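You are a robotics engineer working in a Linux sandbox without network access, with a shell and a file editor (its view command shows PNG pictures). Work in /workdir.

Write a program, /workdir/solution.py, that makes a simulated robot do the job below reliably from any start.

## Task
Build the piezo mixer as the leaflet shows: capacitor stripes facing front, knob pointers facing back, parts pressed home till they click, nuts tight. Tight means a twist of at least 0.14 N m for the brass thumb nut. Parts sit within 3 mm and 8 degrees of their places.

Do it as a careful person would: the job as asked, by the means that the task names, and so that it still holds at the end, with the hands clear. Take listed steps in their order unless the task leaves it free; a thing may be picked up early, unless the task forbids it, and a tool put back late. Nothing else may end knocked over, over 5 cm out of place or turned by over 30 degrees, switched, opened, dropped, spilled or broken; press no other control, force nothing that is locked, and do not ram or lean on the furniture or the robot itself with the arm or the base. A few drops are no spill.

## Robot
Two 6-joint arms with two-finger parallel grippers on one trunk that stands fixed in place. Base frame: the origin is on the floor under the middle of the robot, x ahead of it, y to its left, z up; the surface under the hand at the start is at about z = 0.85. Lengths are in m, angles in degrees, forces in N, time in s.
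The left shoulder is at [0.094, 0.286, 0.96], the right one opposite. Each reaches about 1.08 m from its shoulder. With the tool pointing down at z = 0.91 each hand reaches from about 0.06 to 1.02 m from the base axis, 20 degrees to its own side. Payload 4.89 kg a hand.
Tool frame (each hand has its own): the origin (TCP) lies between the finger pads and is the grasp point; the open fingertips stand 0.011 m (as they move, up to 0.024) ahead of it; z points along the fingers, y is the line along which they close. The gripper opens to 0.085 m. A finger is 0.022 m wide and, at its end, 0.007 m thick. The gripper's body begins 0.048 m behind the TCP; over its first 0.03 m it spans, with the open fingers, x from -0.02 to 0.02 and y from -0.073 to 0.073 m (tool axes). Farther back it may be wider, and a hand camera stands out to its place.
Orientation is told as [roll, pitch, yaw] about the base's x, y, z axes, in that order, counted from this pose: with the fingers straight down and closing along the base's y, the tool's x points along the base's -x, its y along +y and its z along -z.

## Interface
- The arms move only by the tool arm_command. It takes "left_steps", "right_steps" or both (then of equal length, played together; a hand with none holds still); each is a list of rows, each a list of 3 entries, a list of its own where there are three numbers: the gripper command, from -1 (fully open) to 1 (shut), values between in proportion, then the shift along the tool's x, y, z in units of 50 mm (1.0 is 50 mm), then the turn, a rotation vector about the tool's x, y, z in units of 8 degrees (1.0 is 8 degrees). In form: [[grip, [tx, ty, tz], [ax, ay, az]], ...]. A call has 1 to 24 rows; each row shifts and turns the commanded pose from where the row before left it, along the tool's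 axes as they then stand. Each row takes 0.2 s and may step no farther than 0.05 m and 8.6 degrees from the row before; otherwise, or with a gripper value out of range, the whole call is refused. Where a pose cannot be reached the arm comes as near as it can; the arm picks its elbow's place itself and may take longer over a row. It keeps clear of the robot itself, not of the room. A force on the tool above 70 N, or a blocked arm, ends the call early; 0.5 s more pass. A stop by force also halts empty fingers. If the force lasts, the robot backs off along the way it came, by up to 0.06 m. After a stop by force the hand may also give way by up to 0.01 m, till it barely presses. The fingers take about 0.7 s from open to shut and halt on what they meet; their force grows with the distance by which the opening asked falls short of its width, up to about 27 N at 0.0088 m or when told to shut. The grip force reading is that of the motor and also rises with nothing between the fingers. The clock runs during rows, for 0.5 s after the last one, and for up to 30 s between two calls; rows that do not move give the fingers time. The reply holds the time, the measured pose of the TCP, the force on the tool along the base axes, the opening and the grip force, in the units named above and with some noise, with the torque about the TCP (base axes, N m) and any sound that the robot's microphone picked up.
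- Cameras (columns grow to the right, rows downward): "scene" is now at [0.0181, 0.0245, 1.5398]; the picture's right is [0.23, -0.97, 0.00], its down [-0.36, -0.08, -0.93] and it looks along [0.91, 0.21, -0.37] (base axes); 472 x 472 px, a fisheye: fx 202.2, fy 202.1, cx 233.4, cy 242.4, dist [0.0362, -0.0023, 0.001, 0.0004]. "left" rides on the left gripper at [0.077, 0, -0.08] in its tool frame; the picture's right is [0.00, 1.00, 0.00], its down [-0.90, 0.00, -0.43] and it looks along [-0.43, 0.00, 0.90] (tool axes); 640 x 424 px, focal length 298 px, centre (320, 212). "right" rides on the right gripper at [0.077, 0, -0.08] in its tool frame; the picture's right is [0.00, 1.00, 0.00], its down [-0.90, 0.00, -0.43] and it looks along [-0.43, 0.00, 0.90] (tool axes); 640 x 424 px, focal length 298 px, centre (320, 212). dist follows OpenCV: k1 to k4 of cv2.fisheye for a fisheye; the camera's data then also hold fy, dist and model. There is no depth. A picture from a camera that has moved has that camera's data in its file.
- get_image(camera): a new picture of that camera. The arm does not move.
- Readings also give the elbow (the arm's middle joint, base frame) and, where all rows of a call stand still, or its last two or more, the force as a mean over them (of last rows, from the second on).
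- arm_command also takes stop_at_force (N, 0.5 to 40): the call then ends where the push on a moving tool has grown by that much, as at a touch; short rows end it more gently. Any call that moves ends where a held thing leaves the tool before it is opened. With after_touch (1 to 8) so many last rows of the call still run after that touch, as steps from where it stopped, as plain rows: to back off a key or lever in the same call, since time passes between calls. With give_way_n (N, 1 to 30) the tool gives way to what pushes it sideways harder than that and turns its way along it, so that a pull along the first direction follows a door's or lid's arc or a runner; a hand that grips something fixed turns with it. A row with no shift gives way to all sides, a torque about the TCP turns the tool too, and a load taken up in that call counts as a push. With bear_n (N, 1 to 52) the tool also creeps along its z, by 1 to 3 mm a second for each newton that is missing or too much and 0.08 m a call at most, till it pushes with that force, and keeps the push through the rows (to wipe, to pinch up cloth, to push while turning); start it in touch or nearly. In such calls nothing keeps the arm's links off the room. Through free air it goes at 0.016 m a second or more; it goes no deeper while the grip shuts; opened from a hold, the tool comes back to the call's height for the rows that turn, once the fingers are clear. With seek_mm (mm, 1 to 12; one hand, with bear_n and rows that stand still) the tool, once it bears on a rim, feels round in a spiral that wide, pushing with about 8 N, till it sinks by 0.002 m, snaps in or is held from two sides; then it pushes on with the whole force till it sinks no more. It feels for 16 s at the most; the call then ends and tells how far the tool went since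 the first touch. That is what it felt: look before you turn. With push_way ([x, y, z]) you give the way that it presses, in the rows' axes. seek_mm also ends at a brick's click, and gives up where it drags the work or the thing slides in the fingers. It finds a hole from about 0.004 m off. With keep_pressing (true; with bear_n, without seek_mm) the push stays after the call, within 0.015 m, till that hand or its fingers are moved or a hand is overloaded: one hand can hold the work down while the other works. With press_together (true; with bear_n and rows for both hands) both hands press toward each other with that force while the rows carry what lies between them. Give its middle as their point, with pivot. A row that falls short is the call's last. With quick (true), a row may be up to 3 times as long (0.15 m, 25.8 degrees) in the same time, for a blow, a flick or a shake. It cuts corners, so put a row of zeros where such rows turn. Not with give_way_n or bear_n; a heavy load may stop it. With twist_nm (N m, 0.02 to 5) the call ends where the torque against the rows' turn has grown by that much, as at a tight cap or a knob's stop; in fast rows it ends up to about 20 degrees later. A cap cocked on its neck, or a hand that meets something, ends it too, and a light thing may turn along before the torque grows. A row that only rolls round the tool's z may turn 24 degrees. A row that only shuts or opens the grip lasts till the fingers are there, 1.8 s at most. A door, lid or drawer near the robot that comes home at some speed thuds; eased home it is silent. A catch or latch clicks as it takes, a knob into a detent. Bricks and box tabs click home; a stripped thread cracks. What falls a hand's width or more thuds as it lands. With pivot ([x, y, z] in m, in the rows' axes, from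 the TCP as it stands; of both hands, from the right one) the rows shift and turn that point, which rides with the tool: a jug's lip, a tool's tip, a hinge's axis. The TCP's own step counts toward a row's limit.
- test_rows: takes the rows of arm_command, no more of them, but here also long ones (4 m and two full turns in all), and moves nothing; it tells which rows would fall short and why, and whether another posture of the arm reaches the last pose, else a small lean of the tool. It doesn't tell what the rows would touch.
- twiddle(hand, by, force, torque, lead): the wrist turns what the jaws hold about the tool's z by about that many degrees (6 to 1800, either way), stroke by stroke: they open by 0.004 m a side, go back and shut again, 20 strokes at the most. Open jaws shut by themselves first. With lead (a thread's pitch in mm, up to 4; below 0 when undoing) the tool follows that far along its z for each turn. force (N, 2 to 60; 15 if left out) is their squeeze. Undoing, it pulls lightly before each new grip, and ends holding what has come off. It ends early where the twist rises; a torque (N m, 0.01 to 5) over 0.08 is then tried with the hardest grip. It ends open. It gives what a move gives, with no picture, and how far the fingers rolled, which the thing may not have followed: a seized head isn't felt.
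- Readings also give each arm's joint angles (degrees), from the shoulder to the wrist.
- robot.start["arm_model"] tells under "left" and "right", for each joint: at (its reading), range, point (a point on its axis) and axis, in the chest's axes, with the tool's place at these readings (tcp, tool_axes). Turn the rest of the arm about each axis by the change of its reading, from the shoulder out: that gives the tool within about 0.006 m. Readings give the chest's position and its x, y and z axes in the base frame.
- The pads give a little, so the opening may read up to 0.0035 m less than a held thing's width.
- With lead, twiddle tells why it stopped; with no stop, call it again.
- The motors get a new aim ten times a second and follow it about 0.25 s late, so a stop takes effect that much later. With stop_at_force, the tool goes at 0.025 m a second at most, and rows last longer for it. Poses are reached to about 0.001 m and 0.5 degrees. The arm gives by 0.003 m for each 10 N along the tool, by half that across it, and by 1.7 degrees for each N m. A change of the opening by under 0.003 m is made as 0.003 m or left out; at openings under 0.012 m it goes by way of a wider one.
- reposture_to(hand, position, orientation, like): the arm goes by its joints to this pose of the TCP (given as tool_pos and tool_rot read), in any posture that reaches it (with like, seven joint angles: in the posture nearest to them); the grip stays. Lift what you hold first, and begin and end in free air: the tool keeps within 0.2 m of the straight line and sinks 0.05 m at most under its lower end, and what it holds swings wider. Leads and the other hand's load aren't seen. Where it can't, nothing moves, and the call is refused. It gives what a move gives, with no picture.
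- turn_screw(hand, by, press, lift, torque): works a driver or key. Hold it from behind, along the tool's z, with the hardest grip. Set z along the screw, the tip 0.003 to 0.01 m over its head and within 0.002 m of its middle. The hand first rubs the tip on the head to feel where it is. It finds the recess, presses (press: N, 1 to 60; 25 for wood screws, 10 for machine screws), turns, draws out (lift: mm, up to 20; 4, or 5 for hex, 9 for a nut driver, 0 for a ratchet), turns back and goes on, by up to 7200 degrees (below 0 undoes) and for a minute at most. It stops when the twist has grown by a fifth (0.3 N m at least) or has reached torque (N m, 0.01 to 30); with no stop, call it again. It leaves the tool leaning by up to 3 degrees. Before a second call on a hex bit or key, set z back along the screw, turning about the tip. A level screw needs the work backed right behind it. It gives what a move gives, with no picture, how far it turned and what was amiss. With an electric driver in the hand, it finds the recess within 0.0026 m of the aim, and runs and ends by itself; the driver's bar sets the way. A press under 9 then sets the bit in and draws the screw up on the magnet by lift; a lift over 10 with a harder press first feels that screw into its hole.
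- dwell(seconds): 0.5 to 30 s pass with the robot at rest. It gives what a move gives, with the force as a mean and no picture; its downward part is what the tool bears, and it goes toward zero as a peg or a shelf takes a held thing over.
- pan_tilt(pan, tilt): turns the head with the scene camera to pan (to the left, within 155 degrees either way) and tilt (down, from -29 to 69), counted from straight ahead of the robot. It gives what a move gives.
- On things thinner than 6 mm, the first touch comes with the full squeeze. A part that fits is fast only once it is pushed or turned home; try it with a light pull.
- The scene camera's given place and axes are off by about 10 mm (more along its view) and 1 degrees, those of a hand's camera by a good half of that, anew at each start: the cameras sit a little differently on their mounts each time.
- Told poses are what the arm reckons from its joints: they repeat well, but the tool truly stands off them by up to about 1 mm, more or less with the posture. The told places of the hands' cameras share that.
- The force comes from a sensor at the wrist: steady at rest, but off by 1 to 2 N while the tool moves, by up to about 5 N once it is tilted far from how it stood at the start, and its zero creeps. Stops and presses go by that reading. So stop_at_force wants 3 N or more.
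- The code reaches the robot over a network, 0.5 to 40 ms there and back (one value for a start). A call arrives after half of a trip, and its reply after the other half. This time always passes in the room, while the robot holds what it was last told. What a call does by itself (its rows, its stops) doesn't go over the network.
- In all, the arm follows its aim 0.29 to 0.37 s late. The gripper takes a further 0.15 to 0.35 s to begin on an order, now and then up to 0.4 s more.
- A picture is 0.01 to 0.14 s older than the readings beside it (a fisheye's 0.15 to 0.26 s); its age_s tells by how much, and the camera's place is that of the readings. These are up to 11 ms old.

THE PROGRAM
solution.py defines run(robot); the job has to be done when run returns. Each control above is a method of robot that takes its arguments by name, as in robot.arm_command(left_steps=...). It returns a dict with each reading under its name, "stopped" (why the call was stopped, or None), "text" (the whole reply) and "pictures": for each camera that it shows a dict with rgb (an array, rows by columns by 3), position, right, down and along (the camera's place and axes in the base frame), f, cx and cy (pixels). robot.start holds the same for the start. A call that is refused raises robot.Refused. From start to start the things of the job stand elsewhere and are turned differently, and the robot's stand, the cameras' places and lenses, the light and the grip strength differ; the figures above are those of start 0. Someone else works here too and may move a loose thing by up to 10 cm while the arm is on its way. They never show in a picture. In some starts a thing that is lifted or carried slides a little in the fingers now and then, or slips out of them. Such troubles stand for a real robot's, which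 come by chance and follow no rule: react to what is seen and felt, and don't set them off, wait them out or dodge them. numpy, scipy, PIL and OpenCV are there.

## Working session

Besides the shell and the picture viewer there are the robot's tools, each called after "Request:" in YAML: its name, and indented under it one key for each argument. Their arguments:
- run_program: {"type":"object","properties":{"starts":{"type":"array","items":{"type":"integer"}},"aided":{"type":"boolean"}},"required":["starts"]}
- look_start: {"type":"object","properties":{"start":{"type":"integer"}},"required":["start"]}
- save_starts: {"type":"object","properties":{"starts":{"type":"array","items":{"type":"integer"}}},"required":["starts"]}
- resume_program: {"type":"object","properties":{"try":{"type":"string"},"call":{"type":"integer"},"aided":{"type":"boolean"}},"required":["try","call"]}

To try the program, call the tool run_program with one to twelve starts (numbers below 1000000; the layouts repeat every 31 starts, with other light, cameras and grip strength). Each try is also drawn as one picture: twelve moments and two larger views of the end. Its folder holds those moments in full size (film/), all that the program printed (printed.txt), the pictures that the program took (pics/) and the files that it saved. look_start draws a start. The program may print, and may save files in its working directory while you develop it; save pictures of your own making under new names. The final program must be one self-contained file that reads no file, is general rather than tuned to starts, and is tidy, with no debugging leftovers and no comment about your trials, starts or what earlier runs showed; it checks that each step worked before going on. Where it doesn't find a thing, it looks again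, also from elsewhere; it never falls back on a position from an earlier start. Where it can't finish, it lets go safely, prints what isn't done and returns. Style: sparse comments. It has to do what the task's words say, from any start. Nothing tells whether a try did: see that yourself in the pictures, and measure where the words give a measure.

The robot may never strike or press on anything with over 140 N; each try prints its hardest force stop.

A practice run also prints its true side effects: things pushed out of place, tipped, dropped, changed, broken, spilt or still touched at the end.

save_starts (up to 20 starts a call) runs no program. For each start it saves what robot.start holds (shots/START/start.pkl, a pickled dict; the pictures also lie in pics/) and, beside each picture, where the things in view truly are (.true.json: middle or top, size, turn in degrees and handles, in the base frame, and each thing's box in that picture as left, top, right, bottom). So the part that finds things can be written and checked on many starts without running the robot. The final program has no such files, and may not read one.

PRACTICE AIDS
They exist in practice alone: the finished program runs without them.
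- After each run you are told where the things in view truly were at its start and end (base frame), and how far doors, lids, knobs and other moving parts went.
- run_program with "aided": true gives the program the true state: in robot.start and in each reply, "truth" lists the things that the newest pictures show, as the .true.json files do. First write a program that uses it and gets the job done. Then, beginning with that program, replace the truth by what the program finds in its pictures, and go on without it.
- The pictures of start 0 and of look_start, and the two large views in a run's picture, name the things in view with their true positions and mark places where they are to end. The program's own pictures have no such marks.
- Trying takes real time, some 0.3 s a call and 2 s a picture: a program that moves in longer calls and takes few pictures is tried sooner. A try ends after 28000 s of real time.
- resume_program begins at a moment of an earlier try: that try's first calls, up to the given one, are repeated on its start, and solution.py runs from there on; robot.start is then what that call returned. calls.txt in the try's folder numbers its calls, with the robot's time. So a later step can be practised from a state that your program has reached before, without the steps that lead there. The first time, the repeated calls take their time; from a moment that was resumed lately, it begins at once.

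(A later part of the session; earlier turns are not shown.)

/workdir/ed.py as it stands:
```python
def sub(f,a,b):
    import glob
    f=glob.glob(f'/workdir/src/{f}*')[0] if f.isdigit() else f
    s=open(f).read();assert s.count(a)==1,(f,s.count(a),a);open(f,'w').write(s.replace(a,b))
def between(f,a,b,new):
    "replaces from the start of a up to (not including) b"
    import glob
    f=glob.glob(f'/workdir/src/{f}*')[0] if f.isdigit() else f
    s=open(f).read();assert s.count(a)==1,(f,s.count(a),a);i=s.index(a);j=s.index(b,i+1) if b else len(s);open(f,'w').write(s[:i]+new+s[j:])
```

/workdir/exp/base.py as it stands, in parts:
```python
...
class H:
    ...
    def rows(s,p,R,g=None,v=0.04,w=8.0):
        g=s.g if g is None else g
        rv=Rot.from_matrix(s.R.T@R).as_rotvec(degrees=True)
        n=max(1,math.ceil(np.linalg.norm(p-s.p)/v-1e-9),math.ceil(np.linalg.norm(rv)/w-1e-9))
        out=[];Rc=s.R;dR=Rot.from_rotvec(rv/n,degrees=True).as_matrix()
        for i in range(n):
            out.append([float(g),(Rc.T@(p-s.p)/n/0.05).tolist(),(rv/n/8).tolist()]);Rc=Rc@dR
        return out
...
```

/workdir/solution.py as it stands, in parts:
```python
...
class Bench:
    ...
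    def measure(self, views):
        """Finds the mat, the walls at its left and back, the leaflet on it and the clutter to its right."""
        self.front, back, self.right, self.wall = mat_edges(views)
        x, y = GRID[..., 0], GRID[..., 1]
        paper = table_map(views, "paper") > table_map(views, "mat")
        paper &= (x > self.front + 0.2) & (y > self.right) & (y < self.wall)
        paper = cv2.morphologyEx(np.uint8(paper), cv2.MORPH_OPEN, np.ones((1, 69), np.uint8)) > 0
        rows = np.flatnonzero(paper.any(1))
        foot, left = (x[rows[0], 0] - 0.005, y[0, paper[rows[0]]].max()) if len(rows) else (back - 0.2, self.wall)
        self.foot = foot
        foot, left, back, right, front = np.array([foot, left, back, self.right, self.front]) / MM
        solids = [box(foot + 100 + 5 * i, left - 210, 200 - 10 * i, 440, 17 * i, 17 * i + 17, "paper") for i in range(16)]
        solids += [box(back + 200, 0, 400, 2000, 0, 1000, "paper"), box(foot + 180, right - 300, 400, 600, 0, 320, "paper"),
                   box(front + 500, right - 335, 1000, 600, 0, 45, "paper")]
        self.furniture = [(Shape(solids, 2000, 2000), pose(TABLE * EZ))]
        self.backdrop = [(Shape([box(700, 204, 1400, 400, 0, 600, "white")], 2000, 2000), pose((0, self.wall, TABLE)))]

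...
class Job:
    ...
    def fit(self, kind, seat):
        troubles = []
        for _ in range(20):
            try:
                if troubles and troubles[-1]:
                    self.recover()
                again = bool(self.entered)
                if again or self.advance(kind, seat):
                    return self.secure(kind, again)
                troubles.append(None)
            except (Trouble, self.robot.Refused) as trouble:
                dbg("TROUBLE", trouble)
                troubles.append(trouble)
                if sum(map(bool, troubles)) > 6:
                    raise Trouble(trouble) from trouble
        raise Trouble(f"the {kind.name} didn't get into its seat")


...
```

```bash
cd /workdir && export OMP_NUM_THREADS=1 PYTHONPATH=/workdir:$PYTHONPATH && python - <<'E'
from ed import *
sub('45','y[0, paper[rows[0]]].max()) if','y[0, paper[rows[:4]].any(0)].max()) if')
sub('80','for _ in range(20):','for _ in range(28):')
sub('80','if sum(map(bool, troubles)) > 6:','if sum(map(bool, troubles)) > 8:')
E
cat build.py; python build.py final; wc solution.py; sed -n 1,480p solution.py
```

```text
import os,sys,glob,pickle,numpy as np
# build.py final | debug [start=steps ...]   (steps as np.r_ takes them; other starts do all)
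mode=sys.argv[1]
src=''.join(open(f).read() for f in sorted(glob.glob('/workdir/src/*.py')))
if mode=='final':
    src=''.join(l for l in src.splitlines(True) if not l.lstrip().startswith('dbg('))
else:
    plans=[]
    for a in sys.argv[2:]:
        starts,steps=a.split('=');steps,_,drops=steps.partition('/')
        for s in starts.split(','):
            st=pickle.load(open(f'/workdir/shots/{int(s)%31}/start.pkl','rb'))
            plans.append(([float(x) for x in (*st['left_tool_pos'],*st['right_tool_pos'])],(eval(f'np.r_[{steps}]').tolist(),eval(f'np.r_[{drops or 0}]').tolist())))
    src+=open('/workdir/exp/logged.py').read()+(open(os.environ['EXTRA']).read() if 'EXTRA' in os.environ else '')+f'\nPLANS = {plans}\n\nrun = logged(run)\n'
compile(src,'s','exec');open('/workdir/solution.py','w').write(src);print(len(src.splitlines()),'lines')
2076 lines
  2076  13518 105451 solution.py
import copy
import functools
import itertools
import math

import cv2
import numpy as np
from scipy.optimize import linear_sum_assignment
from scipy.spatial.transform import Rotation

MM = 0.001
TABLE = 0.85
EX, EY, EZ = np.eye(3)
DOWN = np.diag([-1.0, 1.0, -1.0])
SIDE = {"left": 1, "right": -1}
JOINT_LOW = np.array([-165, -90, 10, 15, 20, -171])
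JOINT_HIGH = np.array([165, 107, 158, 240, 160, 171])


class Trouble(Exception):
    """A step didn't go as planned."""


def rot(axis, degrees):
    return cv2.Rodrigues(np.asarray(axis, float) * math.radians(degrees))[0]


def rotvec(R):
    return Rotation.from_matrix(R).as_rotvec(degrees=True)


def unit(v):
    return v / (np.linalg.norm(v, axis=-1, keepdims=True) + 1e-12)


def pose(p=(0, 0, 0), R=None):
    T = np.eye(4)
    T[:3, 3] = p
    if R is not None:
        T[:3, :3] = R
    return T


def inv(T):
    return pose(-T[:3, :3].T @ T[:3, 3], T[:3, :3].T)


def apply(T, points):
    return np.asarray(points) @ T[:3, :3].T + T[:3, 3]


def shifted(T, by):
    T = np.array(T)
    T[..., :3, 3] += by
    return T


def gap_between(A, B):
    """How far apart two poses are, in m and degrees."""
    return np.linalg.norm(A[:3, 3] - B[:3, 3]), np.linalg.norm(rotvec(A[:3, :3].T @ B[:3, :3]))


def line(A, B, step=0.04, turn=7.5):
    """Poses from A (left out) to B."""
    distance, angle = gap_between(A, B)
    count = max(1, math.ceil(distance / step), math.ceil(angle / turn))
    axis = rotvec(A[:3, :3].T @ B[:3, :3])
    return [pose(A[:3, 3] + t * (B[:3, 3] - A[:3, 3]), A[:3, :3] @ rot(axis, t)) for t in np.arange(1, count + 1) / count]


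def dot(a, b):
    return (a * b).sum(-1)


def shoulder(side):
    return np.array([0.06, 0.42 * SIDE[side], 0.96])


def joints_for(side, T):
    """Joint angles (degrees) of tool poses, and whether each lies in range."""
    s = SIDE[side]
    T = np.asarray(T).reshape(-1, 4, 4)
    x, z = T[:, :3, 0], T[:, :3, 2]
    wrist = T[:, :3, 3] - 0.242 * z - shoulder(side)
    r = np.maximum(np.hypot(wrist[:, 0], wrist[:, 1]), 0.135)
    head = np.arctan2(wrist[:, 1], wrist[:, 0]) + s * np.arcsin(0.134 / r)
    out = np.stack([np.cos(head), np.sin(head), 0 * head], 1)
    across = np.cross(EZ, out)
    link = unit(np.cross(z, across))
    a, b = dot(wrist - 0.1 * link, out), (wrist - 0.1 * link)[:, 2]
    elbow = np.arccos(np.clip((a * a + b * b - 0.425**2 - 0.392**2) / (2 * 0.425 * 0.392), -1, 1))
    lift = np.arctan2(a, b) - np.arctan2(0.392 * np.sin(elbow), 0.425 + 0.392 * np.cos(elbow))
    bend = lift + elbow + np.pi / 2 - np.arctan2(dot(link, out), link[:, 2])
    bend = (bend + 1.35) % (2 * np.pi) - 1.35
    swing = np.pi / 2 + np.arcsin(np.clip(s * dot(z, across), -1, 1))
    spin = s * np.arctan2(dot(np.cross(link, x), z), -dot(link, x))
    q = np.degrees(np.stack([-s * head, lift, elbow, bend, swing, spin], 1))
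    return q, ((q > JOINT_LOW) & (q < JOINT_HIGH)).all(1) & (r > 0.2)


def chain(side, q):
    """Tool poses and the corner points of the arm at joint angles."""
    s = SIDE[side]
    q = np.radians(np.asarray(q, float).reshape(-1, 6))
    head = -s * q[:, 0]
    out = np.stack([np.cos(head), np.sin(head), 0 * head], 1)
    across = np.cross(EZ, out)

    def leaning(angle):
        return out * np.sin(angle)[:, None] + EZ * np.cos(angle)[:, None]

    inward = -s * across
    top = shoulder(side) + 0.138 * inward
    elbow = top + 0.425 * leaning(q[:, 1])
    fore = elbow - 0.131 * inward
    fore_end = fore + 0.392 * leaning(q[:, 1] + q[:, 2])
    knee = fore_end + 0.127 * inward
    link = leaning(q[:, 1] + q[:, 2] + np.pi / 2 - q[:, 3])
    wrist = knee + 0.1 * link
    z = np.cross(across, link) * np.sin(q[:, 4:5]) + inward * np.cos(q[:, 4:5])
    x = -link * np.cos(q[:, 5:]) + s * np.cross(z, link) * np.sin(q[:, 5:])
    T = np.tile(np.eye(4), (len(q), 1, 1))
    T[:, :3] = np.stack([x, np.cross(z, x), z, wrist + 0.242 * z], -1)
    return T, np.stack([top, elbow, fore, fore_end, knee, wrist], 1)


# Colours relative to the mat's: redness, blueness and log brightness, then the lower triangle of their spread.
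PAINTS = {
    "mat": (-0.001, 0.001, 0.005, 0.015, 0, 0.013, 0.002, 0.004, 0.132),
    "pad": (0.136, 0.002, -0.569, 0.023, -0.002, 0.017, 0.219, 0.114, 0.422),
    "paper": (0.159, -0.007, 0.686, 0.013, -0.002, 0.013, 0, 0.003, 0.155),
    "black": (0.095, -0.01, -0.617, 0.071, 0.002, 0.035, 0.217, 0.017, 0.356),
    "board": (-0.145, -0.14, -0.489, 0.099, 0.03, 0.024, 0.108, -0.02, 0.256),
    "red": (0.535, -0.017, 0.037, 0.068, -0.003, 0.014, 0.004, 0.004, 0.157),
    "yellow": (0.271, -0.22, 0.427, 0.028, -0.029, 0.026, 0.027, 0.016, 0.161),
    "green": (-0.154, -0.185, -0.172, 0.047, 0.024, 0.023, 0.064, -0.022, 0.154),
    "blue": (-0.036, 0.214, -0.041, 0.031, -0.019, 0.029, 0.067, 0.026, 0.154),
    "white": (0.16, -0.018, 0.58, 0.024, 0.001, 0.022, 0.085, 0.062, 0.3),
    "steel": (0.083, -0.014, -0.089, 0.064, 0.004, 0.024, 0.303, 0.047, 0.271),
    "brass": (0.25, -0.156, -0.026, 0.064, -0.015, 0.03, 0.16, 0.076, 0.195),
    "teal": (-0.118, -0.002, -0.46, 0.072, 0.003, 0.029, 0.161, 0.244, 0.394),
    "purple": (0.214, 0.102, -0.056, 0.049, 0.025, 0.064, -0.108, -0.168, 0.223),
    "pin": (0.12, -0.015, 0.35, 0.05, 0, 0.02, 0.15, 0, 0.3),
    "lid": (0.15, -0.025, 0.1, 0.035, 0.01, 0.025, 0.1, 0, 0.25),
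    "orange": (0.417, -0.128, 0.285, 0.043, -0.02, 0.015, 0.049, -0.005, 0.151),
    "grey": (0.159, -0.007, 0.686, 0.013, -0.002, 0.013, 0, 0.003, 0.155),
    "cream": (0.196, -0.065, 0.805, 0.015, -0.004, 0.014, 0.005, 0.005, 0.16),
    "contacts": (0.151, -0.112, -0.17, 0.06, -0.02, 0.024, 0.089, 0.001, 0.194),
    "pink": (0.31, 0.031, 0.476, 0.016, 0, 0.012, -0.024, -0.012, 0.184),
}
PAINT = {name: index for index, name in enumerate(PAINTS)}
BIN_LOW, BIN_STEP, BINS = np.float32([-0.7, -0.7, -2.4]), np.float32([0.0175, 0.0175, 0.15]), (96, 80, 28)


def likelihoods():
    """Log likelihoods of colour codes: for each paint, and for a pixel that probably shows that paint."""
    centres = BIN_LOW + BIN_STEP * (np.indices(BINS, np.float32).reshape(3, -1).T + 0.5)
    rows = []
    for numbers in PAINTS.values():
        root = np.zeros((3, 3))
        root[np.tril_indices(3)] = numbers[3:]
        distance = (((centres - numbers[:3]) @ np.linalg.inv(root).T) ** 2).sum(1)
        rows.append(0.075 / root.diagonal().prod() * (1 + distance / 4) ** -3.5)
    rows = np.float32(rows)
    rows[PAINT["lid"]] += 0.4 * rows[PAINT["mat"]]  # The lid is a mirror.
    other = 0.1 * rows.mean(0) + 0.02
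    return np.log(rows + 0.5 * other), np.log(0.8 * rows + other)


LIKELIHOOD, GROUND = likelihoods()


def disc(radius):
    return cv2.getStructuringElement(cv2.MORPH_ELLIPSE, (2 * radius + 1, 2 * radius + 1))


def mat_tint(rgb):
    """The mat's colour, with green as 1, in a picture that shows much of it."""
    rgb = rgb[rgb[..., 1] > 35] + 1
    ratio = rgb / rgb[:, 1:2]
    ratio = ratio[(np.abs(np.log(ratio) - (-0.5, 0, 0)) < 0.27).all(1)]
    return np.median(ratio, 0) if len(ratio) > 1000 else np.float32([0.6, 1, 1])


def colour_features(rgb, tint):
    """Each pixel's colour relative to that of the mat around it."""
    rgb = cv2.GaussianBlur(rgb, (0, 0), 0.6) / np.float32(tint)
    total = rgb.sum(2) + 25
    chroma, level = (rgb[..., ::2] - rgb[..., 1:2]) / total[..., None], np.log(total)
    mat = cv2.erode(np.float32(np.abs(chroma).max(2) < 0.04), disc(2))
    small = cv2.resize(np.dstack([mat * level, mat]), None, fx=0.125, fy=0.125, interpolation=cv2.INTER_AREA)
    near = cv2.GaussianBlur(small, (0, 0), 4) + 0.05 * cv2.GaussianBlur(small, (0, 0), 16)
    near += 0.01 * small.mean((0, 1)) + np.float32([1e-4 * level.mean(), 1e-4])
    return np.dstack([chroma, level - cv2.resize(near[..., 0] / near[..., 1], level.shape[::-1])])


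def colour_codes(rgb, tint):
    bins = ((colour_features(rgb, tint) - BIN_LOW) / BIN_STEP).astype(np.int32)
    return np.ravel_multi_index(np.moveaxis(bins, 2, 0), BINS, mode="clip").astype(np.int32)


class Solid:
    """A convex prism in mm: an outline in x, y between two heights."""

    def __init__(self, outline, low, high, paint, at=None, seen=True):
        self.outline, self.low, self.high = np.array(outline, float) * MM, low * MM, high * MM
        self.paint, self.seen = paint, seen
        self.at = np.eye(4) if at is None else at
        self.flat = high - low < 0.3

    def moved(self, T):
        twin = copy.copy(self)
        twin.at = T @ self.at
        return twin

    def sides(self):
        a, b = self.outline, np.roll(self.outline, -1, 0)
        return a, b, unit(np.c_[b[:, 1] - a[:, 1], a[:, 0] - b[:, 0], 0 * a[:, 0]])

    def corners(self):
        return apply(self.at, [(x, y, z) for x, y in self.outline for z in (self.low, self.high)])

    def planes(self):
        a, _, n = self.sides()
        every = 3 if len(a) > 12 else 1
        normals = np.r_[n[::every], [EZ, -EZ]]
        offsets = np.r_[dot(n[:, :2], a)[::every] * (0.97 if every > 1 else 1), self.high, -self.low]
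        if every > 1:
            offsets[:-2] += 0.03 * normals[:-2, :2] @ a.mean(0)
        normals = normals @ self.at[:3, :3].T
        planes = np.c_[normals, offsets + normals @ self.at[:3, 3]]
        return planes[np.arange(14) % len(planes)]

    def edges(self, step):
        """Rows of point, direction, both faces' normals, and whether it shows only as an outline."""
        a, b, n = self.sides()
        rows = []

        def add(p, q, n1, n2, only_outline=False):
            count = max(1, round(np.linalg.norm(q - p) / step))
            for t in (np.arange(count) + 0.5) / count:
                rows.append(np.r_[p + t * (q - p), unit(q - p), n1, n2, only_outline])

        for i in range(len(a)):
            add(np.r_[a[i], self.high], np.r_[b[i], self.high], EZ, EZ if self.flat else n[i])
            if not self.flat:
                add(np.r_[b[i], self.low], np.r_[a[i], self.low], -EZ, n[i])
                add(np.r_[a[i], self.low], np.r_[a[i], self.high], n[i - 1], n[i], n[i - 1] @ n[i] > 0.8)
        rows = np.array(rows)
        rows[:, :12] = (rows[:, :12].reshape(-1, 3) @ self.at[:3, :3].T).reshape(-1, 12)
        rows[:, :3] += self.at[:3, 3]
        return rows

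    def skin(self, step):
        """Rows of point, normal and area that cover the surface."""
        a, b, n = self.sides()

        def spread(length):
            count = max(1, round(length / step))
            return (np.arange(count) + 0.5) / count

        rows = []
        if not self.flat:
            every = max(1, min(3, round(step / np.linalg.norm(b[0] - a[0])))) if len(a) > 12 else 1
            for i in range(0, len(a), every):
                along, up = spread(np.linalg.norm(b[i] - a[i])), spread(self.high - self.low)
                area = every * np.linalg.norm(b[i] - a[i]) * (self.high - self.low) / len(along) / len(up)
                rows += [np.r_[a[i] + s * (b[i] - a[i]), self.low + t * (self.high - self.low), n[i], area]
                         for s in along for t in up]
        corner, size = a.min(0), np.ptp(a, axis=0)
        grid = np.array([corner + size * (s, t) for s in spread(size[0]) for t in spread(size[1])])
        area = size.prod() / len(grid)
        for p in grid[(grid @ n[:, :2].T <= dot(n[:, :2], a)).all(1)]:
            rows.append(np.r_[p, self.high, EZ, area])
            if not self.flat:
                rows.append(np.r_[p, self.low, -EZ, area])
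        rows = np.array(rows)
        rows[:, :3], rows[:, 3:6] = apply(self.at, rows[:, :3]), rows[:, 3:6] @ self.at[:3, :3].T
        return rows


def hull(points):
    return cv2.convexHull(np.float32(points))[:, 0]


def box(x, y, width, depth, low, high, paint, **more):
    corners = np.array([(-1, -1), (1, -1), (1, 1), (-1, 1)]) * (width / 2, depth / 2)
    return Solid(corners + (x, y), low, high, paint, **more)


def drum(x, y, across, low, high, paint, corners=None, **more):
    count = corners or (36 if across > 8 else 12)
    turn = (np.arange(count) + 0.5) * 2 * np.pi / count
    outline = np.c_[np.cos(turn), np.sin(turn)] * across / 2 + (x, y)
    return Solid(outline, low, high, paint, **more)


def spot(x, y, across, height, paint):
    return drum(x, y, across, height, height + 0.05, paint)


def patch(x, y, width, depth, height, paint, **more):
    return box(x, y, width, depth, height, height + 0.05, paint, **more)


class Shape:
    """A rigid thing made of solids, with samples of its edges and of its surface."""

    def __init__(self, solids, edge_step=1.5, skin_step=3.0):
        self.solids = solids
        self.all_corners, self.all_planes = [s.corners() for s in solids], np.float32([s.planes() for s in solids])
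        self.corners = [c for s, c in zip(solids, self.all_corners) if not s.flat]
        self.planes = self.all_planes[[not s.flat for s in solids]]
        edges = np.concatenate([s.edges(edge_step * MM) for s in [s for s in solids if s.seen] or solids])
        self.edges = edges[self.depth(edges[:, :3]) > -0.2 * MM]
        skins = [s.skin(skin_step * MM) for s in solids]
        skin_of = np.repeat(np.arange(len(solids)), [len(s) for s in skins])
        self.skin = np.concatenate(skins)
        above = self.skin[:, :3] + 0.02 * MM * self.skin[:, 3:6]
        outside = self.depth(above, self.all_planes) > 0
        self.skin, self.paints = self.skin[outside], np.array([PAINT[s.paint] for s in solids])[skin_of[outside]]
        self.points = self.skin[:, :3]
        self.outer = np.concatenate(self.corners)
        self.middle = (self.outer.min(0) + self.outer.max(0)) / 2
        self.radius = np.linalg.norm(self.outer - self.middle, axis=1).max()

    def drop_covered_skin(self):
        """Keeps only the surface that is open to the sky."""
        free = ~self.hides(self.points + MM * self.skin[:, 3:6], 10 * EZ)
        self.skin, self.paints = self.skin[free], self.paints[free]

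    def depth(self, points, planes=None):
        """Signed distance (never too large) from points to the shape."""
        planes = self.planes if planes is None else planes
        points = np.asarray(points, np.float32)
        nearest = np.full(points.shape[:-1], 1.0, np.float32)
        for p in planes:
            nearest = np.minimum(nearest, (points @ p[:, :3].T - p[:, 3]).max(-1))
        return nearest

    def hides(self, points, eye):
        """Whether the shape lies between each point and the eye."""
        rays = (eye - points).astype(np.float32)
        start = points.astype(np.float32) + unit(rays) * 0.4 * MM
        hidden = np.zeros(len(points), bool)
        aside = np.linalg.norm(np.cross(unit(rays), self.middle - points), axis=1)
        for p in self.planes if (aside < self.radius).any() else ():
            speed = rays @ p[:, :3].T + 1e-12
            t = (p[:, 3] - 0.05 * MM - start @ p[:, :3].T) / speed
            enter = np.where(speed < 0, t, 0).max(1)
            hidden |= enter < np.where(speed > 0, t, 1).min(1)
        return hidden


# Shapes in mm. The chassis' x runs to the mixer's right, its y to the back; z starts at the table.
COLOURS = ("red", "yellow", "green", "blue")
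CHANNEL_X = dict(zip(COLOURS, (-80, -44, -8, 28)))
BOARD, SOCKET_TOP, SLOT_TOP, POST_TOP, STUD_TOP, SHAFT_TOP = 17.6, 25.6, 26.6, 59.6, 71.3, 73.3
CAP_SOCKETS = ((8, 52), (50, 52))
MODULE_SOCKET = (82, 12)
BATTERY_BAY = (-62, 52)
POSTS = ((-117, -62), (117, -62), (117, 62), (-117, 62))
SHAFTS = {**{c: (x, -46) for c, x in CHANNEL_X.items()}, "black": (74, -36)}
ACROSS = pose(R=np.array([EY, EZ, EX]).T)
NUT_OVER = pose(10 * MM * EZ, rot(EX, 180))
LENS = pose((0.077, 0, -0.08), np.array([[0, -0.9031, -0.4295], [1, 0, 0], [0, -0.4295, 0.9031]]))


def chassis_solids():
    solids = [box(0, 0, 260, 150, 0, 14, "black"), box(0, 0, 250, 140.3, 16, BOARD, "board"),
              box(0, -73.5, 260, 3, 14, 35, "black")]
    for colour, x in CHANNEL_X.items():
        solids += [box(x, 0, 10.2, 40, BOARD, SLOT_TOP, "black"), patch(x, -27.5, 14, 7, BOARD, colour),
                   patch(x, 0, 1.8, 30, SLOT_TOP, "black")]
    for x, y in CAP_SOCKETS:
        solids += [box(x, y, 24.2, 24.2, BOARD, SOCKET_TOP, "white")]
        solids += [spot(x, y + dy, 2.3, SOCKET_TOP, "black") for dy in (-5, 5)]
    x, y = MODULE_SOCKET
    solids += [box(x, y, 30.3, 30.3, BOARD, SOCKET_TOP, "white")]
    solids += [spot(x + dx, y + dy, 2.3, SOCKET_TOP, "black") for dx in (-9, 9) for dy in (-9, 9)]
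    x, y = BATTERY_BAY
    for end in (-1, 1):
        solids += [box(x + 25.8 * end, y, 2, 31, BOARD, 24.4, "black")]
        solids += [box(x + 20 * end, y + dy, 12, 2, BOARD, 24.4, "black") for dy in (-14.6, 14.6)]
    solids += [box(x + 27.6, y, 1.4, 22, BOARD, 33.6, "steel")]
    for x, y in POSTS:
        solids += [drum(x, y, 11, BOARD, POST_TOP, "brass", 6), drum(x, y, 4.5, POST_TOP, STUD_TOP, "steel")]
    for x, y in SHAFTS.values():
        solids += [box(x, y, 13, 13, BOARD, 49.4, "teal"), drum(x, y, 8, 49.4, 62, "steel"),
                   drum(x, y, 5.8, 62, SHAFT_TOP, "steel"), box(x, -64, 16, 16, BOARD, 33.6, "black")]
    return solids


def panel_solids():
    solids = [box(0, 0, 260.2, 150, 0.4, 2, "grey"), box(0, 6, 53, 29.9, 2, 21.6, "black"),
              patch(0, 6, 48.3, 26.3, 21.6, "cream")]
    solids += [spot(x, y, 6, 2, "black") for x, y in POSTS]
    solids += [spot(x, y, 10.6, 2, "black") for x, y in SHAFTS.values()]
    return solids + [patch(x, -66, 20, 6, 2, colour) for colour, x in CHANNEL_X.items()]


def battery_solids():
    return [box(-6.8, 0, 31.6, 26.2, 0.1, 16.9, "teal"), box(15.75, 0, 13.5, 26.2, 0.1, 16.9, "white"),
            box(24.5, 0, 3, 18, 5.5, 11.5, "steel", seen=False)]


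def capacitor_solids():
    """The stripe faces -y; z starts at the can's foot."""
    arc = [(11 * math.sin(a), -11 * math.cos(a)) for a in np.radians(np.linspace(-32, 32, 5))]
    return [drum(0, 0, 21.2, 0, 24, "purple"), Solid([*arc, (4.5, -7.2), (-4.5, -7.2)], 0.3, 24.9, "white"),
            spot(0, 0, 17.2, 24.9, "lid"),
            drum(0, -5, 1.8, -7, 0, "pin", seen=False), drum(0, 5, 1.8, -7, 0, "pin", seen=False)]


def module_solids():
    pins = [drum(x, y, 1.8, -7, 0, "brass", seen=False) for x in (-9, 9) for y in (-9, 9)]
    return [box(0, 0, 27.7, 27.7, 0.5, 16, "orange"), *pins]


def card_solids(colour):
    """The faces lie along x; z starts at the collar's foot."""
    return [box(0, 0, 11.55, 34, 6.7, 27.85, colour), box(0, 0, 8.5, 38.6, 0, 2.9, "black"),
            box(0, 0, 1.6, 39, 2.2, 26.8, "board"), box(0, 0, 1.6, 29.4, -7.1, 1, "contacts")]


def nut_solids():
    hole = spot(0, 0, 5.5, 10, "black")
    return [drum(0, 0, 20, 0, 10, "brass"), hole, hole.moved(NUT_OVER)]


def knob_solids(colour, across):
    """The pointer faces +y."""
    return [drum(0, 0, across, 0, 14.5, colour), drum(0, 0, across - 1.4, 12, 15.55, colour),
            patch(0, across / 4 - 0.1, 2.5, across / 2 + 0.2, 15.7, "white"), box(0, across / 2 - 0.6, 2.5, 2, 2, 15.6, "white"),
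            drum(0, 0, 6, -0.05, 1, "black", seen=False)]


def rack_solids():
    slits = [patch(x, 41.5, 2, 30, 14, "black") for x in (-49.5, -16.5, 16.5, 49.5)]
    return [box(0, 0, 136, 124, 0, 3, "pink"), box(0, -35.5, 136, 53, 3, 14, "pink"), box(0, 41, 136, 42, 3, 14, "pink"), *slits]


def finger_reach(opening):
    """How far the fingertips stand ahead of the TCP."""
    return (np.sqrt(57.5**2 - (opening / MM / 2 - 5.5) ** 2) - 33) * MM


def fingertip_solids(opening):
    half, tip = opening / MM / 2, finger_reach(opening) / MM
    corner = [(6 + 5 * math.cos(a), tip - 5 + 5 * math.sin(a)) for a in np.radians((0, 30, 60, 90))]
    outline = [(-11, tip - 37.5), (11, tip - 37.5), *corner, *[(-x, z) for x, z in corner[::-1]]]
    upright = pose(R=rot(EX, 90))
    layers = ((half, half + 1.4), (half + 1.4, half + 6.6))
    return [Solid(outline, *sorted((s * a, s * b)), "pad", at=upright) for s in (-1, 1) for a, b in layers]


def finger_solids(opening, shut=None):
    """Both fingers with their links, as they sweep from opening to shut; the first four are the fingertips."""
    shut = opening if shut is None else shut
    inner, half, tip, back = shut / MM / 2, opening / MM / 2, finger_reach(shut) / MM, finger_reach(opening) / MM
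    layers = ((11, [(inner, back - 38), (half + 8, back - 38), (half + 7, tip), (inner, tip)]),
              (10, [(half + 6, back - 47), (half + 31, back - 47), (half + 10, back - 13), (half + 6, back - 10)]),
              (14, [(inner, back - 51), (half + 32, back - 57), (half + 31, back - 47), (half + 22, back - 33),
                    (inner, back - 37)]),
              (20, [(6, -90), (62, -90), (max(62, half + 31), -72), (half + 31, back - 54), (inner, back - 50),
                    (6, -70)]))
    return [Solid(hull(np.array(outline) * (s, 1)), -width, width, "pad", at=ACROSS)
            for width, outline in layers for s in (-1, 1)]


def body_solids():
    return [box(0, 0, 60, 76, -142, -68, "pad"), drum(0, 0, 78, -150, -90, "pad"), box(-38, 0, 26, 32, -117, -78, "pad"),
            box(0, 0, 30, 30, -28, 2, "pad", at=LENS), box(55, 0, 60, 16, -125, -95, "pad")]


RANDOM = np.random.default_rng(0)


def twist_pose(twist):
    return pose(twist[:3], cv2.Rodrigues(np.array(twist[3:], float))[0])
```

```bash
cd /workdir && sed -n 481,915p solution.py
```

```text
def pose_twist(T):
    return np.r_[T[:3, 3], np.radians(rotvec(T[:3, :3]))]


def adjoint(T):
    R = T[:3, :3]
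    return np.block([[R, np.cross(T[:3, 3], R.T).T], [np.zeros((3, 3)), R]])


def spread(mm, degrees):
    """The information matrix of a pose that is known to so many mm and degrees."""
    return np.diag(1 / np.r_[np.ones(3) * mm * MM, np.radians(np.ones(3) * degrees)] ** 2)


class View:
    """A picture of a hand camera."""

    def __init__(self, picture, tool, mount, tint=None):
        self.tool, self.mount = tool, mount
        self.f, self.centre = picture["f"], np.array([picture["cx"], picture["cy"]]) - 0.5
        self.rgb = np.asarray(picture["rgb"], np.float32)
        self.size = np.array(self.rgb.shape[1::-1])
        self.tint = mat_tint(self.rgb) if tint is None else tint
        self.code = colour_codes(self.rgb, self.tint)
        self.hands, self.known = [], []
        u, v = np.meshgrid(*((np.arange(0.5, n, 2) - c) / self.f for n, c in zip(self.size, self.centre)))
        self.rays = np.float32(np.dstack([u, v, 1 + 0 * u]))

    @property
    def camera(self):
        return self.tool @ self.mount

    def pixels(self, local):
        return local[..., :2] / np.maximum(local[..., 2:], 0.01) * self.f + self.centre

    def project(self, points):
        return self.pixels(apply(inv(self.camera), points))

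    def inside(self, px, margin=2):
        return ((px > margin) & (px < self.size - 1 - margin)).all(-1)

    def expect(self, known):
        """Draws known things into the view: they hide what lies behind them, and explain their own colours."""
        self.known = self.hands + known
        nearness = np.maximum(self.rays @ np.float32(self.camera[2, :3] / (TABLE - self.camera[2, 3])), 0.5)
        paint = np.full(nearness.shape, PAINT["mat"], np.uint8)
        for shape, T in self.known:
            into = inv(self.camera) @ T
            normals = shape.all_planes[..., :3] @ into[:3, :3].T
            offsets = shape.all_planes[..., 3] + normals @ into[:3, 3]
            for solid, corners, n, d in zip(shape.solids, shape.all_corners, normals, offsets):
                local = apply(into, corners)
                px = self.pixels(local) / 2 if local[:, 2].min() > 0 else np.array([(0, 0), self.size])
                (u0, v0), (u1, v1) = np.clip([px.min(0), px.max(0) + 2], 0, self.size // 2).astype(int)
                if u1 > u0 and v1 > v0 and local[:, 2].max() > 0 and (d < 0).any():
                    window = np.s_[v0:v1, u0:u1]
                    crossing = np.tensordot(np.float32(n / (d + 1e-12)[:, None]), self.rays[window], (1, 2))
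                    entry = crossing[d < 0].min(0)
                    front = (entry > crossing[d >= 0].max(0)) & (entry > nearness[window])
                    nearness[window][front], paint[window][front] = entry[front], PAINT[solid.paint]
        self.depth, self.paint = (cv2.resize(a, self.size, interpolation=cv2.INTER_NEAREST) for a in (1 / nearness, paint))
        ground = GROUND[self.paint, self.code]
        self.ground = np.where(cv2.dilate(self.paint, disc(2)) > 0, cv2.dilate(ground, disc(2)), ground)

    def evidence(self, shape, poses):
        """For each pose: the log odds of the shape's colours, summed over its pixels, and how many of these show."""
        poses = np.float32(poses).reshape(-1, 4, 4)
        skin, to_camera = np.float32(shape.skin), np.float32(inv(self.camera)) @ poses
        turn = to_camera[:, :3, :3].transpose(0, 2, 1)
        local = skin[:, :3] @ turn + to_camera[:, None, :3, 3]
        depth = np.maximum(local[..., 2], 0.01)
        area = np.maximum(-np.einsum("npk,npk->np", skin[:, 3:6] @ turn, local), 0) * skin[:, 6] * self.f**2 / depth**3
        u, v = ((local[..., k] / depth * self.f + (self.centre[k] + 0.5)).astype(np.int32) for k in (0, 1))
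        shown = (u >= 0) & (u < self.size[0]) & (v >= 0) & (v < self.size[1])
        pixel = (v * self.size[0] + u) * shown
        area *= shown & (depth < self.depth.take(pixel) + 6 * MM)
        odds = LIKELIHOOD.take(shape.paints * LIKELIHOOD.shape[1] + self.code.take(pixel)) - self.ground.take(pixel)
        return (np.clip(odds, -2, 2) * area).sum(1), area.sum(1)

    def edge_samples(self, shape, T):
        """Indices of the shape's edge samples that this view shows."""
        to_camera = inv(self.camera) @ T
        eye = inv(to_camera)[:3, 3]
        rows = shape.edges
        ray = unit(eye - rows[:, :3])
        first, second = dot(ray, rows[:, 6:9]), dot(ray, rows[:, 9:12])
        shown = np.where(rows[:, 12] > 0, first * second < 0, np.maximum(first, second) > 0.12)
        local = apply(to_camera, rows[:, :3])
        index = np.flatnonzero(shown & self.inside(self.pixels(local), 4) & (local[:, 2] > 0.03))
        for other, at in [(shape, T), *self.known]:
            into = inv(at) @ T
            index = index[~other.hides(apply(into, rows[index, :3]), apply(into, eye))]
        return index

    def profiles(self, shape, T, index, reach):
        """Across edge samples: steps in pixels, the edge strength at each, and the steps that a twist of the shape makes."""
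        to_camera = inv(self.camera) @ T
        rows = shape.edges[index]
        local = apply(to_camera, rows[:, :3])
        px = self.pixels(local)
        along = unit(self.pixels(local + 1e-4 * rows[:, 3:6] @ to_camera[:3, :3].T) - px)
        normal = along[:, ::-1] * (1, -1)
        steps = np.arange(-2 * math.ceil(reach + 1.5), 2 * math.ceil(reach + 1.5) + 1) / 2
        across = px[:, None] + steps[:, None] * normal[:, None]
        colour = sum(cv2.remap(self.rgb, np.float32(across + s * along[:, None]), None, cv2.INTER_LINEAR) for s in (-1, 0, 1))
        ahead, behind = colour[:, 4:] + colour[:, 3:-1], colour[:, 1:-3] + colour[:, :-4]
        strength = np.linalg.norm(ahead - behind, axis=2) / (30 + 0.014 * (ahead + behind).sum(2))
        slope = np.c_[normal, -dot(normal, local[:, :2]) / local[:, 2]] * self.f / local[:, 2:]
        return steps[3:-3], strength, np.c_[slope, np.cross(local, slope)] @ adjoint(to_camera)

    def equations(self, shape, T, index, reach):
        """Normal equations for a twist of the shape, and how many of its edge samples lie on edges of the picture."""
        if len(index) < 8:
            return np.zeros((6, 6)), np.zeros(6), 0.0
        steps, strength, slopes = self.profiles(shape, T, index, 2 * reach)
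        merit = ridges(strength) * np.exp(-0.5 * (steps / reach) ** 2)
        best = merit.argmax(1)
        before, peak, after = (strength[np.arange(len(best)), best + k] for k in range(3))
        offset = steps[best] + 0.25 * np.clip((before - after) / (before - 2 * peak + after - 1e-6), -1, 1)
        weight = (merit.max(1) > 0) * peak**2 / (peak**2 + 1)
        found = weight @ np.exp(-0.5 * (offset / 0.8) ** 2)
        weight *= min(1, 60 / len(index)) / (1 + (offset / (0.6 * reach)) ** 2) ** 2
        return slopes.T * weight @ slopes, slopes.T @ (weight * offset), found


def ridges(strength):
    before, peak, after = strength[:, :-2], strength[:, 1:-1], strength[:, 2:]
    return ((peak >= before) & (peak > after)) * peak / (peak + 1.8)


def fit_edges(views, shape, T, prior, reaches=(3, 2, 1.2, 0.8), anchor=None):
    """Refines a pose; prior tells how well the anchor (T itself if none) is known, in the shape's axes."""
    anchor = T if anchor is None else anchor
    for reach in reaches:
        samples = [view.edge_samples(shape, T) for view in views]
        for _ in range(3):
            H, g, found = map(sum, zip(*(view.equations(shape, T, index, reach) for view, index in zip(views, samples))))
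            T = T @ twist_pose(np.linalg.solve(H + prior, g - prior @ pose_twist(inv(anchor) @ T)))
    return T, found / max(1, sum(map(len, samples)))


def leaps(views, shape, T, prior, count=4):
    """A few poses about T, within what prior allows, that lay many of the shape's edges on those of the pictures."""
    root, tables, slopes = np.linalg.cholesky(np.linalg.inv(prior)), [], []
    for view in views:
        index = view.edge_samples(shape, T)
        if len(index) >= 8:
            _, strength, slope = view.profiles(shape, T, index[::1 + len(index) // 400], 30)
            tables.append(cv2.GaussianBlur(ridges(strength), (11, 1), 2) * 5)
            slopes.append(slope @ root)
    if not tables:
        return [T]
    table, slope = np.concatenate(tables), np.float32(np.concatenate(slopes))
    middle = table.shape[1] // 2

    def merit(draws):
        columns = np.clip(2 * np.float32(draws) @ slope.T + (middle + 0.5), 0, 2 * middle).astype(np.int32)
        return table.take(columns + table.shape[1] * np.arange(len(table))).mean(-1) - 0.006 * dot(draws, draws)

    draws = RANDOM.standard_normal((4000, 6)) * 1.2
    draws = draws[np.argsort(-merit(draws))[:40]]
    for scale in (0.3, 0.15, 0.08):
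        family = draws[:, None] + scale * np.r_[np.zeros((1, 6)), RANDOM.standard_normal((30, 6))]
        draws = family[np.arange(len(draws)), merit(family).argmax(1)]
    chosen = []
    for draw in draws[np.argsort(-merit(draws))]:
        if all(np.std(slope @ (draw - other)) > 1 for other in chosen):
            chosen.append(draw)
    return [T @ twist_pose(root @ draw) for draw in chosen[:count]]


def rough_mount(view, tips):
    """The camera's place on the hand that lays the fingertips' edges on those in its picture."""
    index = view.edge_samples(tips, view.tool)[::2]
    local = apply(inv(LENS), tips.edges[index, :3])
    along = unit(view.pixels(local + 1e-4 * tips.edges[index, 3:6] @ LENS[:3, :3]) - view.pixels(local))
    grey = cv2.GaussianBlur(np.log(view.rgb.mean(2) + 20), (0, 0), 1.0)
    gradient = np.dstack([cv2.Sobel(grey, -1, 1, 0), cv2.Sobel(grey, -1, 0, 1)]) / 8
    gradient /= np.linalg.norm(gradient, axis=2, keepdims=True) + 0.03
    best = np.zeros(3)
    for reach, step in ((15, 1.0), (1, 0.25)):
        axis = np.arange(-reach, reach + step, step) * MM
        shifts = best + np.stack(np.meshgrid(axis, axis, axis), -1).reshape(-1, 3)
        px = view.pixels(local - shifts[:, None]).astype(np.float32)
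        found = cv2.remap(gradient, px, None, cv2.INTER_LINEAR)
        best = shifts[np.abs(dot(found, along[:, ::-1] * (1, -1))).mean(1).argmax()]
    return LENS @ pose(best)


SPINS = np.array([pose(R=rot(EZ, angle)) for angle in range(0, 360, 4)])


class Form:
    """What a kind of thing looks like, and how it can lie: turned by one of rests, the usual one first."""

    def __init__(self, solids, paint, step, rests=(np.eye(3),), spin=0, yaw=1, stand=0, by_marks=None):
        self.shape, self.sketch = Shape(solids, min(2, step / 2), step / 2), Shape(solids, 99, step)
        self.paint, self.rests = PAINT[paint], rests
        self.spin, self.yaw, self.stand, self.by_marks = spin, yaw, stand * MM, by_marks
        self.middle, self.radius = self.shape.middle, self.shape.radius
        self.large = self.radius > 0.05
        if self.large:
            self.shape.drop_covered_skin()
            self.sketch.drop_covered_skin()
        self.body = Shape([s for s in solids if s.seen], 99, 1.5 * step).points
        self.details = Shape([s for s in solids if not s.seen], 99, 1) if spin else None
        main = self.sketch.skin[self.sketch.paints == self.paint]
        self.area, self.heart = main[:, 6].sum() / (1.5 if self.large else 3), main[:, :3].mean(0)

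    def gap(self, poses, ground):
        """How far the thing is above the table, or above the relief of what lies there; pins may sink into that."""
        poses = np.reshape(poses, (-1, 4, 4))
        gap = (poses[:, 2, :3] @ self.shape.outer.T).min(1) + poses[:, 2, 3] - TABLE
        if ground is None:
            return gap
        points = self.body @ poses[:, :3, :3].transpose(0, 2, 1) + poses[:, None, :3, 3]
        inner = 0.85 * points + 0.15 * points.mean(1, keepdims=True)
        return np.minimum(gap, (points[..., 2] - ground.under(inner, 0)).min(1))

    def rested(self, poses, ground=None, level=True):
        """The poses set on the ground; those that aren't level may stay a little above it."""
        gap = self.gap(poses, ground)
        return shifted(poses, ((self.stand if level else np.clip(gap, 0, 2 * self.stand + 4 * MM)) - gap)[:, None] * EZ)

    def at(self, centres, turns):
        poses = np.tile(np.eye(4), (len(turns), 1, 1))
        poses[:, :3, :3], poses[:, :3, 3] = turns, centres - turns @ self.middle
        return poses

    def lying(self, point, rests, step, ground=None):
        """Level poses at a point, at every so many degrees."""
        turns = np.array([rot(EZ, yaw) @ rest for rest in rests for yaw in range(0, 360, step)])
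        return self.rested(self.at(point, turns), ground)

    def play(self, mm, degrees, level):
        """How far a pose may be off: mm and degrees along the base's axes, then degrees about its own axis."""
        free, tilt = not level or self.stand > 0, min(degrees, 0.1 * mm / self.radius)
        return np.array([mm, mm, free * min(mm, 3 + 7 * self.large), free * tilt, free * tilt, self.yaw * degrees, 2 * self.spin * degrees])

    def settled(self, T, ground):
        """The pose set level on the ground if it nearly is, and whether it is."""
        up = T[2, :3]
        level = max([*np.eye(3), *-np.eye(3), self.spin * unit(up * (1, 1, 0))], key=up.dot)
        upright = self.at(apply(T, self.middle), (T[:3, :3] @ Rotation.align_vectors(up, level)[0].as_matrix())[None])
        if level @ up > math.cos(math.radians(6)) and abs(self.gap(upright, ground)[0] - self.stand) < 3 * MM:
            return self.rested(upright, ground)[0], True
        return T, False


def evidence(views, shape, poses):
    return sum(np.array(view.evidence(shape, poses)) for view in views)


def likeness(views, form, T):
    """The mean log odds of a thing's pixels, from -2 to 2, and their number."""
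    odds, area = evidence(views, form.shape, T)[:, 0]
    return odds / (area + 20), area


def quality(views, form, T, found):
    return found + 0.2 * likeness(views, form, T)[0]


def climb(views, form, seeds, play, ground=None):
    """The pose that best explains the colours, and its log odds; play gives the first steps, as Form.play does."""
    poses, value = seeds, evidence(views, form.sketch, seeds)[0]
    for keep, scale in ((24, 1), (16, 0.8), (10, 0.6), (6, 0.4), (3, 0.3), (2, 0.2), (1, 0.12), (1, 0.07)):
        best = np.argsort(-value)[:keep]
        poses, value = poses[best], value[best]
        parents = np.repeat(poses, 240 // keep, 0)
        noise = RANDOM.standard_normal((len(parents), 7)) * play * scale
        turn, spin = (Rotation.from_rotvec(v, degrees=True).as_matrix() for v in (noise[:, 3:6], noise[:, 6:] * EZ))
        centres = parents[:, :3, :3] @ form.middle + parents[:, :3, 3] + MM * noise[:, :3]
        children = form.at(centres, turn @ parents[:, :3, :3] @ spin)
        if ground is not None:
            children = form.rested(children, ground, level=play[2] == 0)
        values = np.c_[value, evidence(views, form.sketch, children)[0].reshape(len(poses), -1)]
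        family = np.concatenate([poses[:, None], children.reshape(len(poses), -1, 4, 4)], 1)
        poses, value = family[np.arange(len(poses)), values.argmax(1)], values.max(1)
    return poses[0], value[0]


def information(form, T, play, axes=np.eye(3)):
    """A play as climb takes it, as an information matrix in the thing's axes."""
    into = adjoint(inv(T) @ pose(apply(T, form.middle), axes))
    covariance = into @ np.linalg.inv(spread(np.maximum(play[:3], 0.05), np.maximum(play[3:6], 0.03))) @ into.T
    covariance[5, 5] += math.radians(play[6]) ** 2
    return np.linalg.inv(covariance)


def sightings(views, form):
    """Points where the views show patches of a thing's main colour, the best first."""
    found = []
    for view in views:
        odds = LIKELIHOOD[form.paint].take(view.code) - view.ground
        mask = (odds > 1) & (view.depth < 0.6) & ~np.isin(view.paint, (PAINT["pad"], PAINT["paper"]))
        mask = cv2.morphologyEx(np.uint8(mask), cv2.MORPH_OPEN, np.ones((2, 2), np.uint8))
        count, label, _, centres = cv2.connectedComponentsWithStats(cv2.dilate(mask, disc(3)))
        for area, centre in zip(np.bincount(label[mask > 0], minlength=count)[1:], centres[1:]):
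            ray = view.camera[:3, :3] @ np.r_[(centre - view.centre) / view.f, 1]
            depth = view.depth[int(centre[1]), int(centre[0])] - 0.01 / max(-ray[2], 0.1)
            share = area * (depth / view.f) ** 2 / form.area
            if 0.06 < share < 3 and unit(ray)[2] < -0.5:
                found.append((abs(math.log(share)), view.camera[:3, 3] + depth * ray))
    points = []
    for _, point in sorted(found, key=lambda f: f[0]):
        if all(np.linalg.norm(point - other) > form.radius for other in points):
            points.append(point)
    return points


def pose_near(views, form, point, ground=None):
    """The likeliest pose of a thing whose main colour shows at a point, and whether it rests level."""
    step = 0.2 * form.radius / MM
    flat, free = form.play(step, 10, True) * (1, 1, 0, 0, 0, 1, 1), form.play(step, 12, False)
    tries = []
    for rank, (_, rests) in enumerate(itertools.groupby(form.rests, lambda rest: round(rest[2, 2]))):
        seeds = form.lying(point, list(rests), 20)
        seeds = form.rested(shifted(seeds, seeds[:, :3, :3] @ (form.middle - form.heart)), ground)
        tries.append((*climb(views, form, seeds, flat, ground), 0.06 * rank))
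    if ground is not None or form.stand:
        turns = Rotation.random(600, RANDOM)
        if form.large:
            turns = Rotation.from_euler("zyx", RANDOM.normal(0, (360, 10, 10), (600, 3)), degrees=True)
        tumbled = form.at(point + RANDOM.normal(0, step * MM, (600, 3)), turns.as_matrix())
        for seeds in (np.array([T for T, _, _ in tries]), form.rested(tumbled, ground, level=False)):
            T, _ = climb(views, form, seeds, free, ground)
            tries.append((*climb(views, form, T[None], free / 2, ground), 0.15))
    most, fits = max(abs(value) for _, value, _ in tries) + 1, []
    for T, value, handicap in sorted(tries, key=lambda t: -t[1])[:3]:
        T, level = form.settled(T, ground)
        T, found = refit(views, form, T, form.play(2, 3, level))
        fits.append((found + value / most - handicap, T, level))
    return max(fits, key=lambda fit: fit[0])[1:]


def refit(views, form, T, play, axes=np.eye(3), any_spin=False):
    """The pose near T that best fits the pictures' edges and colours, and the share of its edges that are found."""
    prior = information(form, T, play, axes)

    def merit(fit):
        off = pose_twist(inv(T) @ fit[0])
        return quality(views, form, *fit) - 0.008 * off @ prior @ off

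    fits = [fit_edges(views, form.shape, at, prior, (1.5, 0.8), T) for at in leaps(views, form.shape, T, prior)]
    best = max(fits, key=merit)
    if any_spin and form.spin:
        turned = best[0] @ SPINS[evidence(views, form.shape, best[0] @ SPINS)[0].argmax()]
        turned = refit(views, form, turned, play * np.r_[[0.4] * 6, 1], axes)
        best = max(best, turned, key=lambda fit: quality(views, form, *fit))
    return (form.by_marks(views, best[0]), best[1]) if any_spin and form.by_marks else best


def pointed(radius, views, T):
    """A knob's pose turned to where its white pointer is, if the views show that on its top."""
    strip = np.array([(x, y * radius, 15.7) for x in np.linspace(-4, 4, 33) for y in np.linspace(0.15, 0.85, 12)]) * MM
    turns = T @ np.array([pose(R=rot(EZ, angle)) for angle in range(360)])
    lines = [np.zeros(360)]
    for white in on_face(views, np.array([apply(turn, strip) for turn in turns]), T[:3, 2], whiteness):
        white = white.reshape(360, 33, 12)
        rise = white[:, 3:] - white[:, :-3]
        ridge = rise[:, :-10] - rise[:, 10:]
        lines.append((ridge.mean(2) - 0.5 * ridge.std(2)).max(1))
    best = max(lines, key=np.max)
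    return turns[best.argmax()] if best.max() > 50 else T


def print_up(views, T):
    """The battery's pose, turned over if the views show that its print is on the other side."""
    label = np.array([[(x, y, 17) for x in range(-18, 5, 2)] for y in range(-5, 6)]) * MM

    def printed(at):
        samples = on_face(views, apply(at, label), at[:3, 2], whiteness)
        return max([np.diff(np.log(white + 20)).std() - 0.07 for white in samples], default=0)

    return max(T, T @ pose(17 * MM * EZ, rot(EX, 180)), key=printed)


def lid_up(views, T):
    """A capacitor's pose, turned end for end if the views show its purple foot where the lid should be, or the reverse."""
    face, votes = np.array([[(x, y, 0) for x in range(-5, 6)] for y in range(-5, 6)]) * MM, 0
    for end, height in ((1, 24.9 * MM), (-1, 0)):
        for blue in on_face(views, apply(T, face + height * EZ), end * T[:3, 2], blueness):
            votes += end * (int(np.median(blue) < 0.002) - int(np.median(blue) > 0.035))
    return T if votes >= 0 else T @ pose(24.5 * MM * EZ, rot(EY, 180))


def striped(views, T):
    """A capacitor's pose, right way up and turned to where the stripe laps over the rim of its lid, if the views show that."""
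    T, angles = lid_up(views, T), np.radians([range(360)])
    ring = np.dstack([9.6 * np.sin(angles), -9.6 * np.cos(angles), 24.9 + 0 * angles]) * MM
    turns, arcs = np.arange(-25, 26), [np.zeros(1)]
    for white in on_face(views, apply(T, ring), T[:3, 2], whiteness):
        rise = np.roll(white[0], -5) - np.roll(white[0], 5)
        arcs += [rise[turns - half] - rise[turns + half] for half in range(29, 36)]
    best = max(arcs, key=np.max)
    return T @ pose(R=rot(EZ, turns[best.argmax()])) if best.max() > 120 else T


def whiteness(view):
    return view.rgb.min(2)


def blueness(view):
    return colour_features(view.rgb, view.tint)[..., 1]


def on_face(views, points, normal, measure):
    """A measure of colour at a grid of points on a face, for each view that has it in plain sight."""
    samples = []
    for view in views:
        local = apply(inv(view.camera), points)
        px = np.float32(view.pixels(local))
        free = view.inside(px) & (cv2.remap(view.depth, px, None, cv2.INTER_NEAREST) > local[..., 2] - 6 * MM)
        if free.mean() > 0.97 and unit(view.camera[:3, 3] - points[0, 0]) @ normal > 0.4:
            samples.append(cv2.remap(np.float32(measure(view)), px, None, cv2.INTER_LINEAR))
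    return samples


def right_way_round(views, form, T, play):
    """Refines the pose of a round thing that lies on its side; its small details tell which end is which."""
    fits, heart = [], form.heart * EZ
    for angle in (0, 180):
        at, found = refit(views, form, T @ pose(heart, rot(EX, angle)) @ pose(-heart), play, any_spin=True)
        odds, area = evidence(views, form.details, at @ SPINS)
        best = (evidence(views, form.shape, at @ SPINS)[0] + 3 * odds).argmax()
        fits.append((found + 0.2 * odds[best] / (area[best] + 5), at @ SPINS[best]))
    return max(fits, key=lambda fit: fit[0])[1]


GRID = np.stack(np.meshgrid(np.arange(0.1, 1.35, 0.005), np.arange(-0.5, 1, 0.005), [TABLE], indexing="ij"), -1)[:, :, 0]
```

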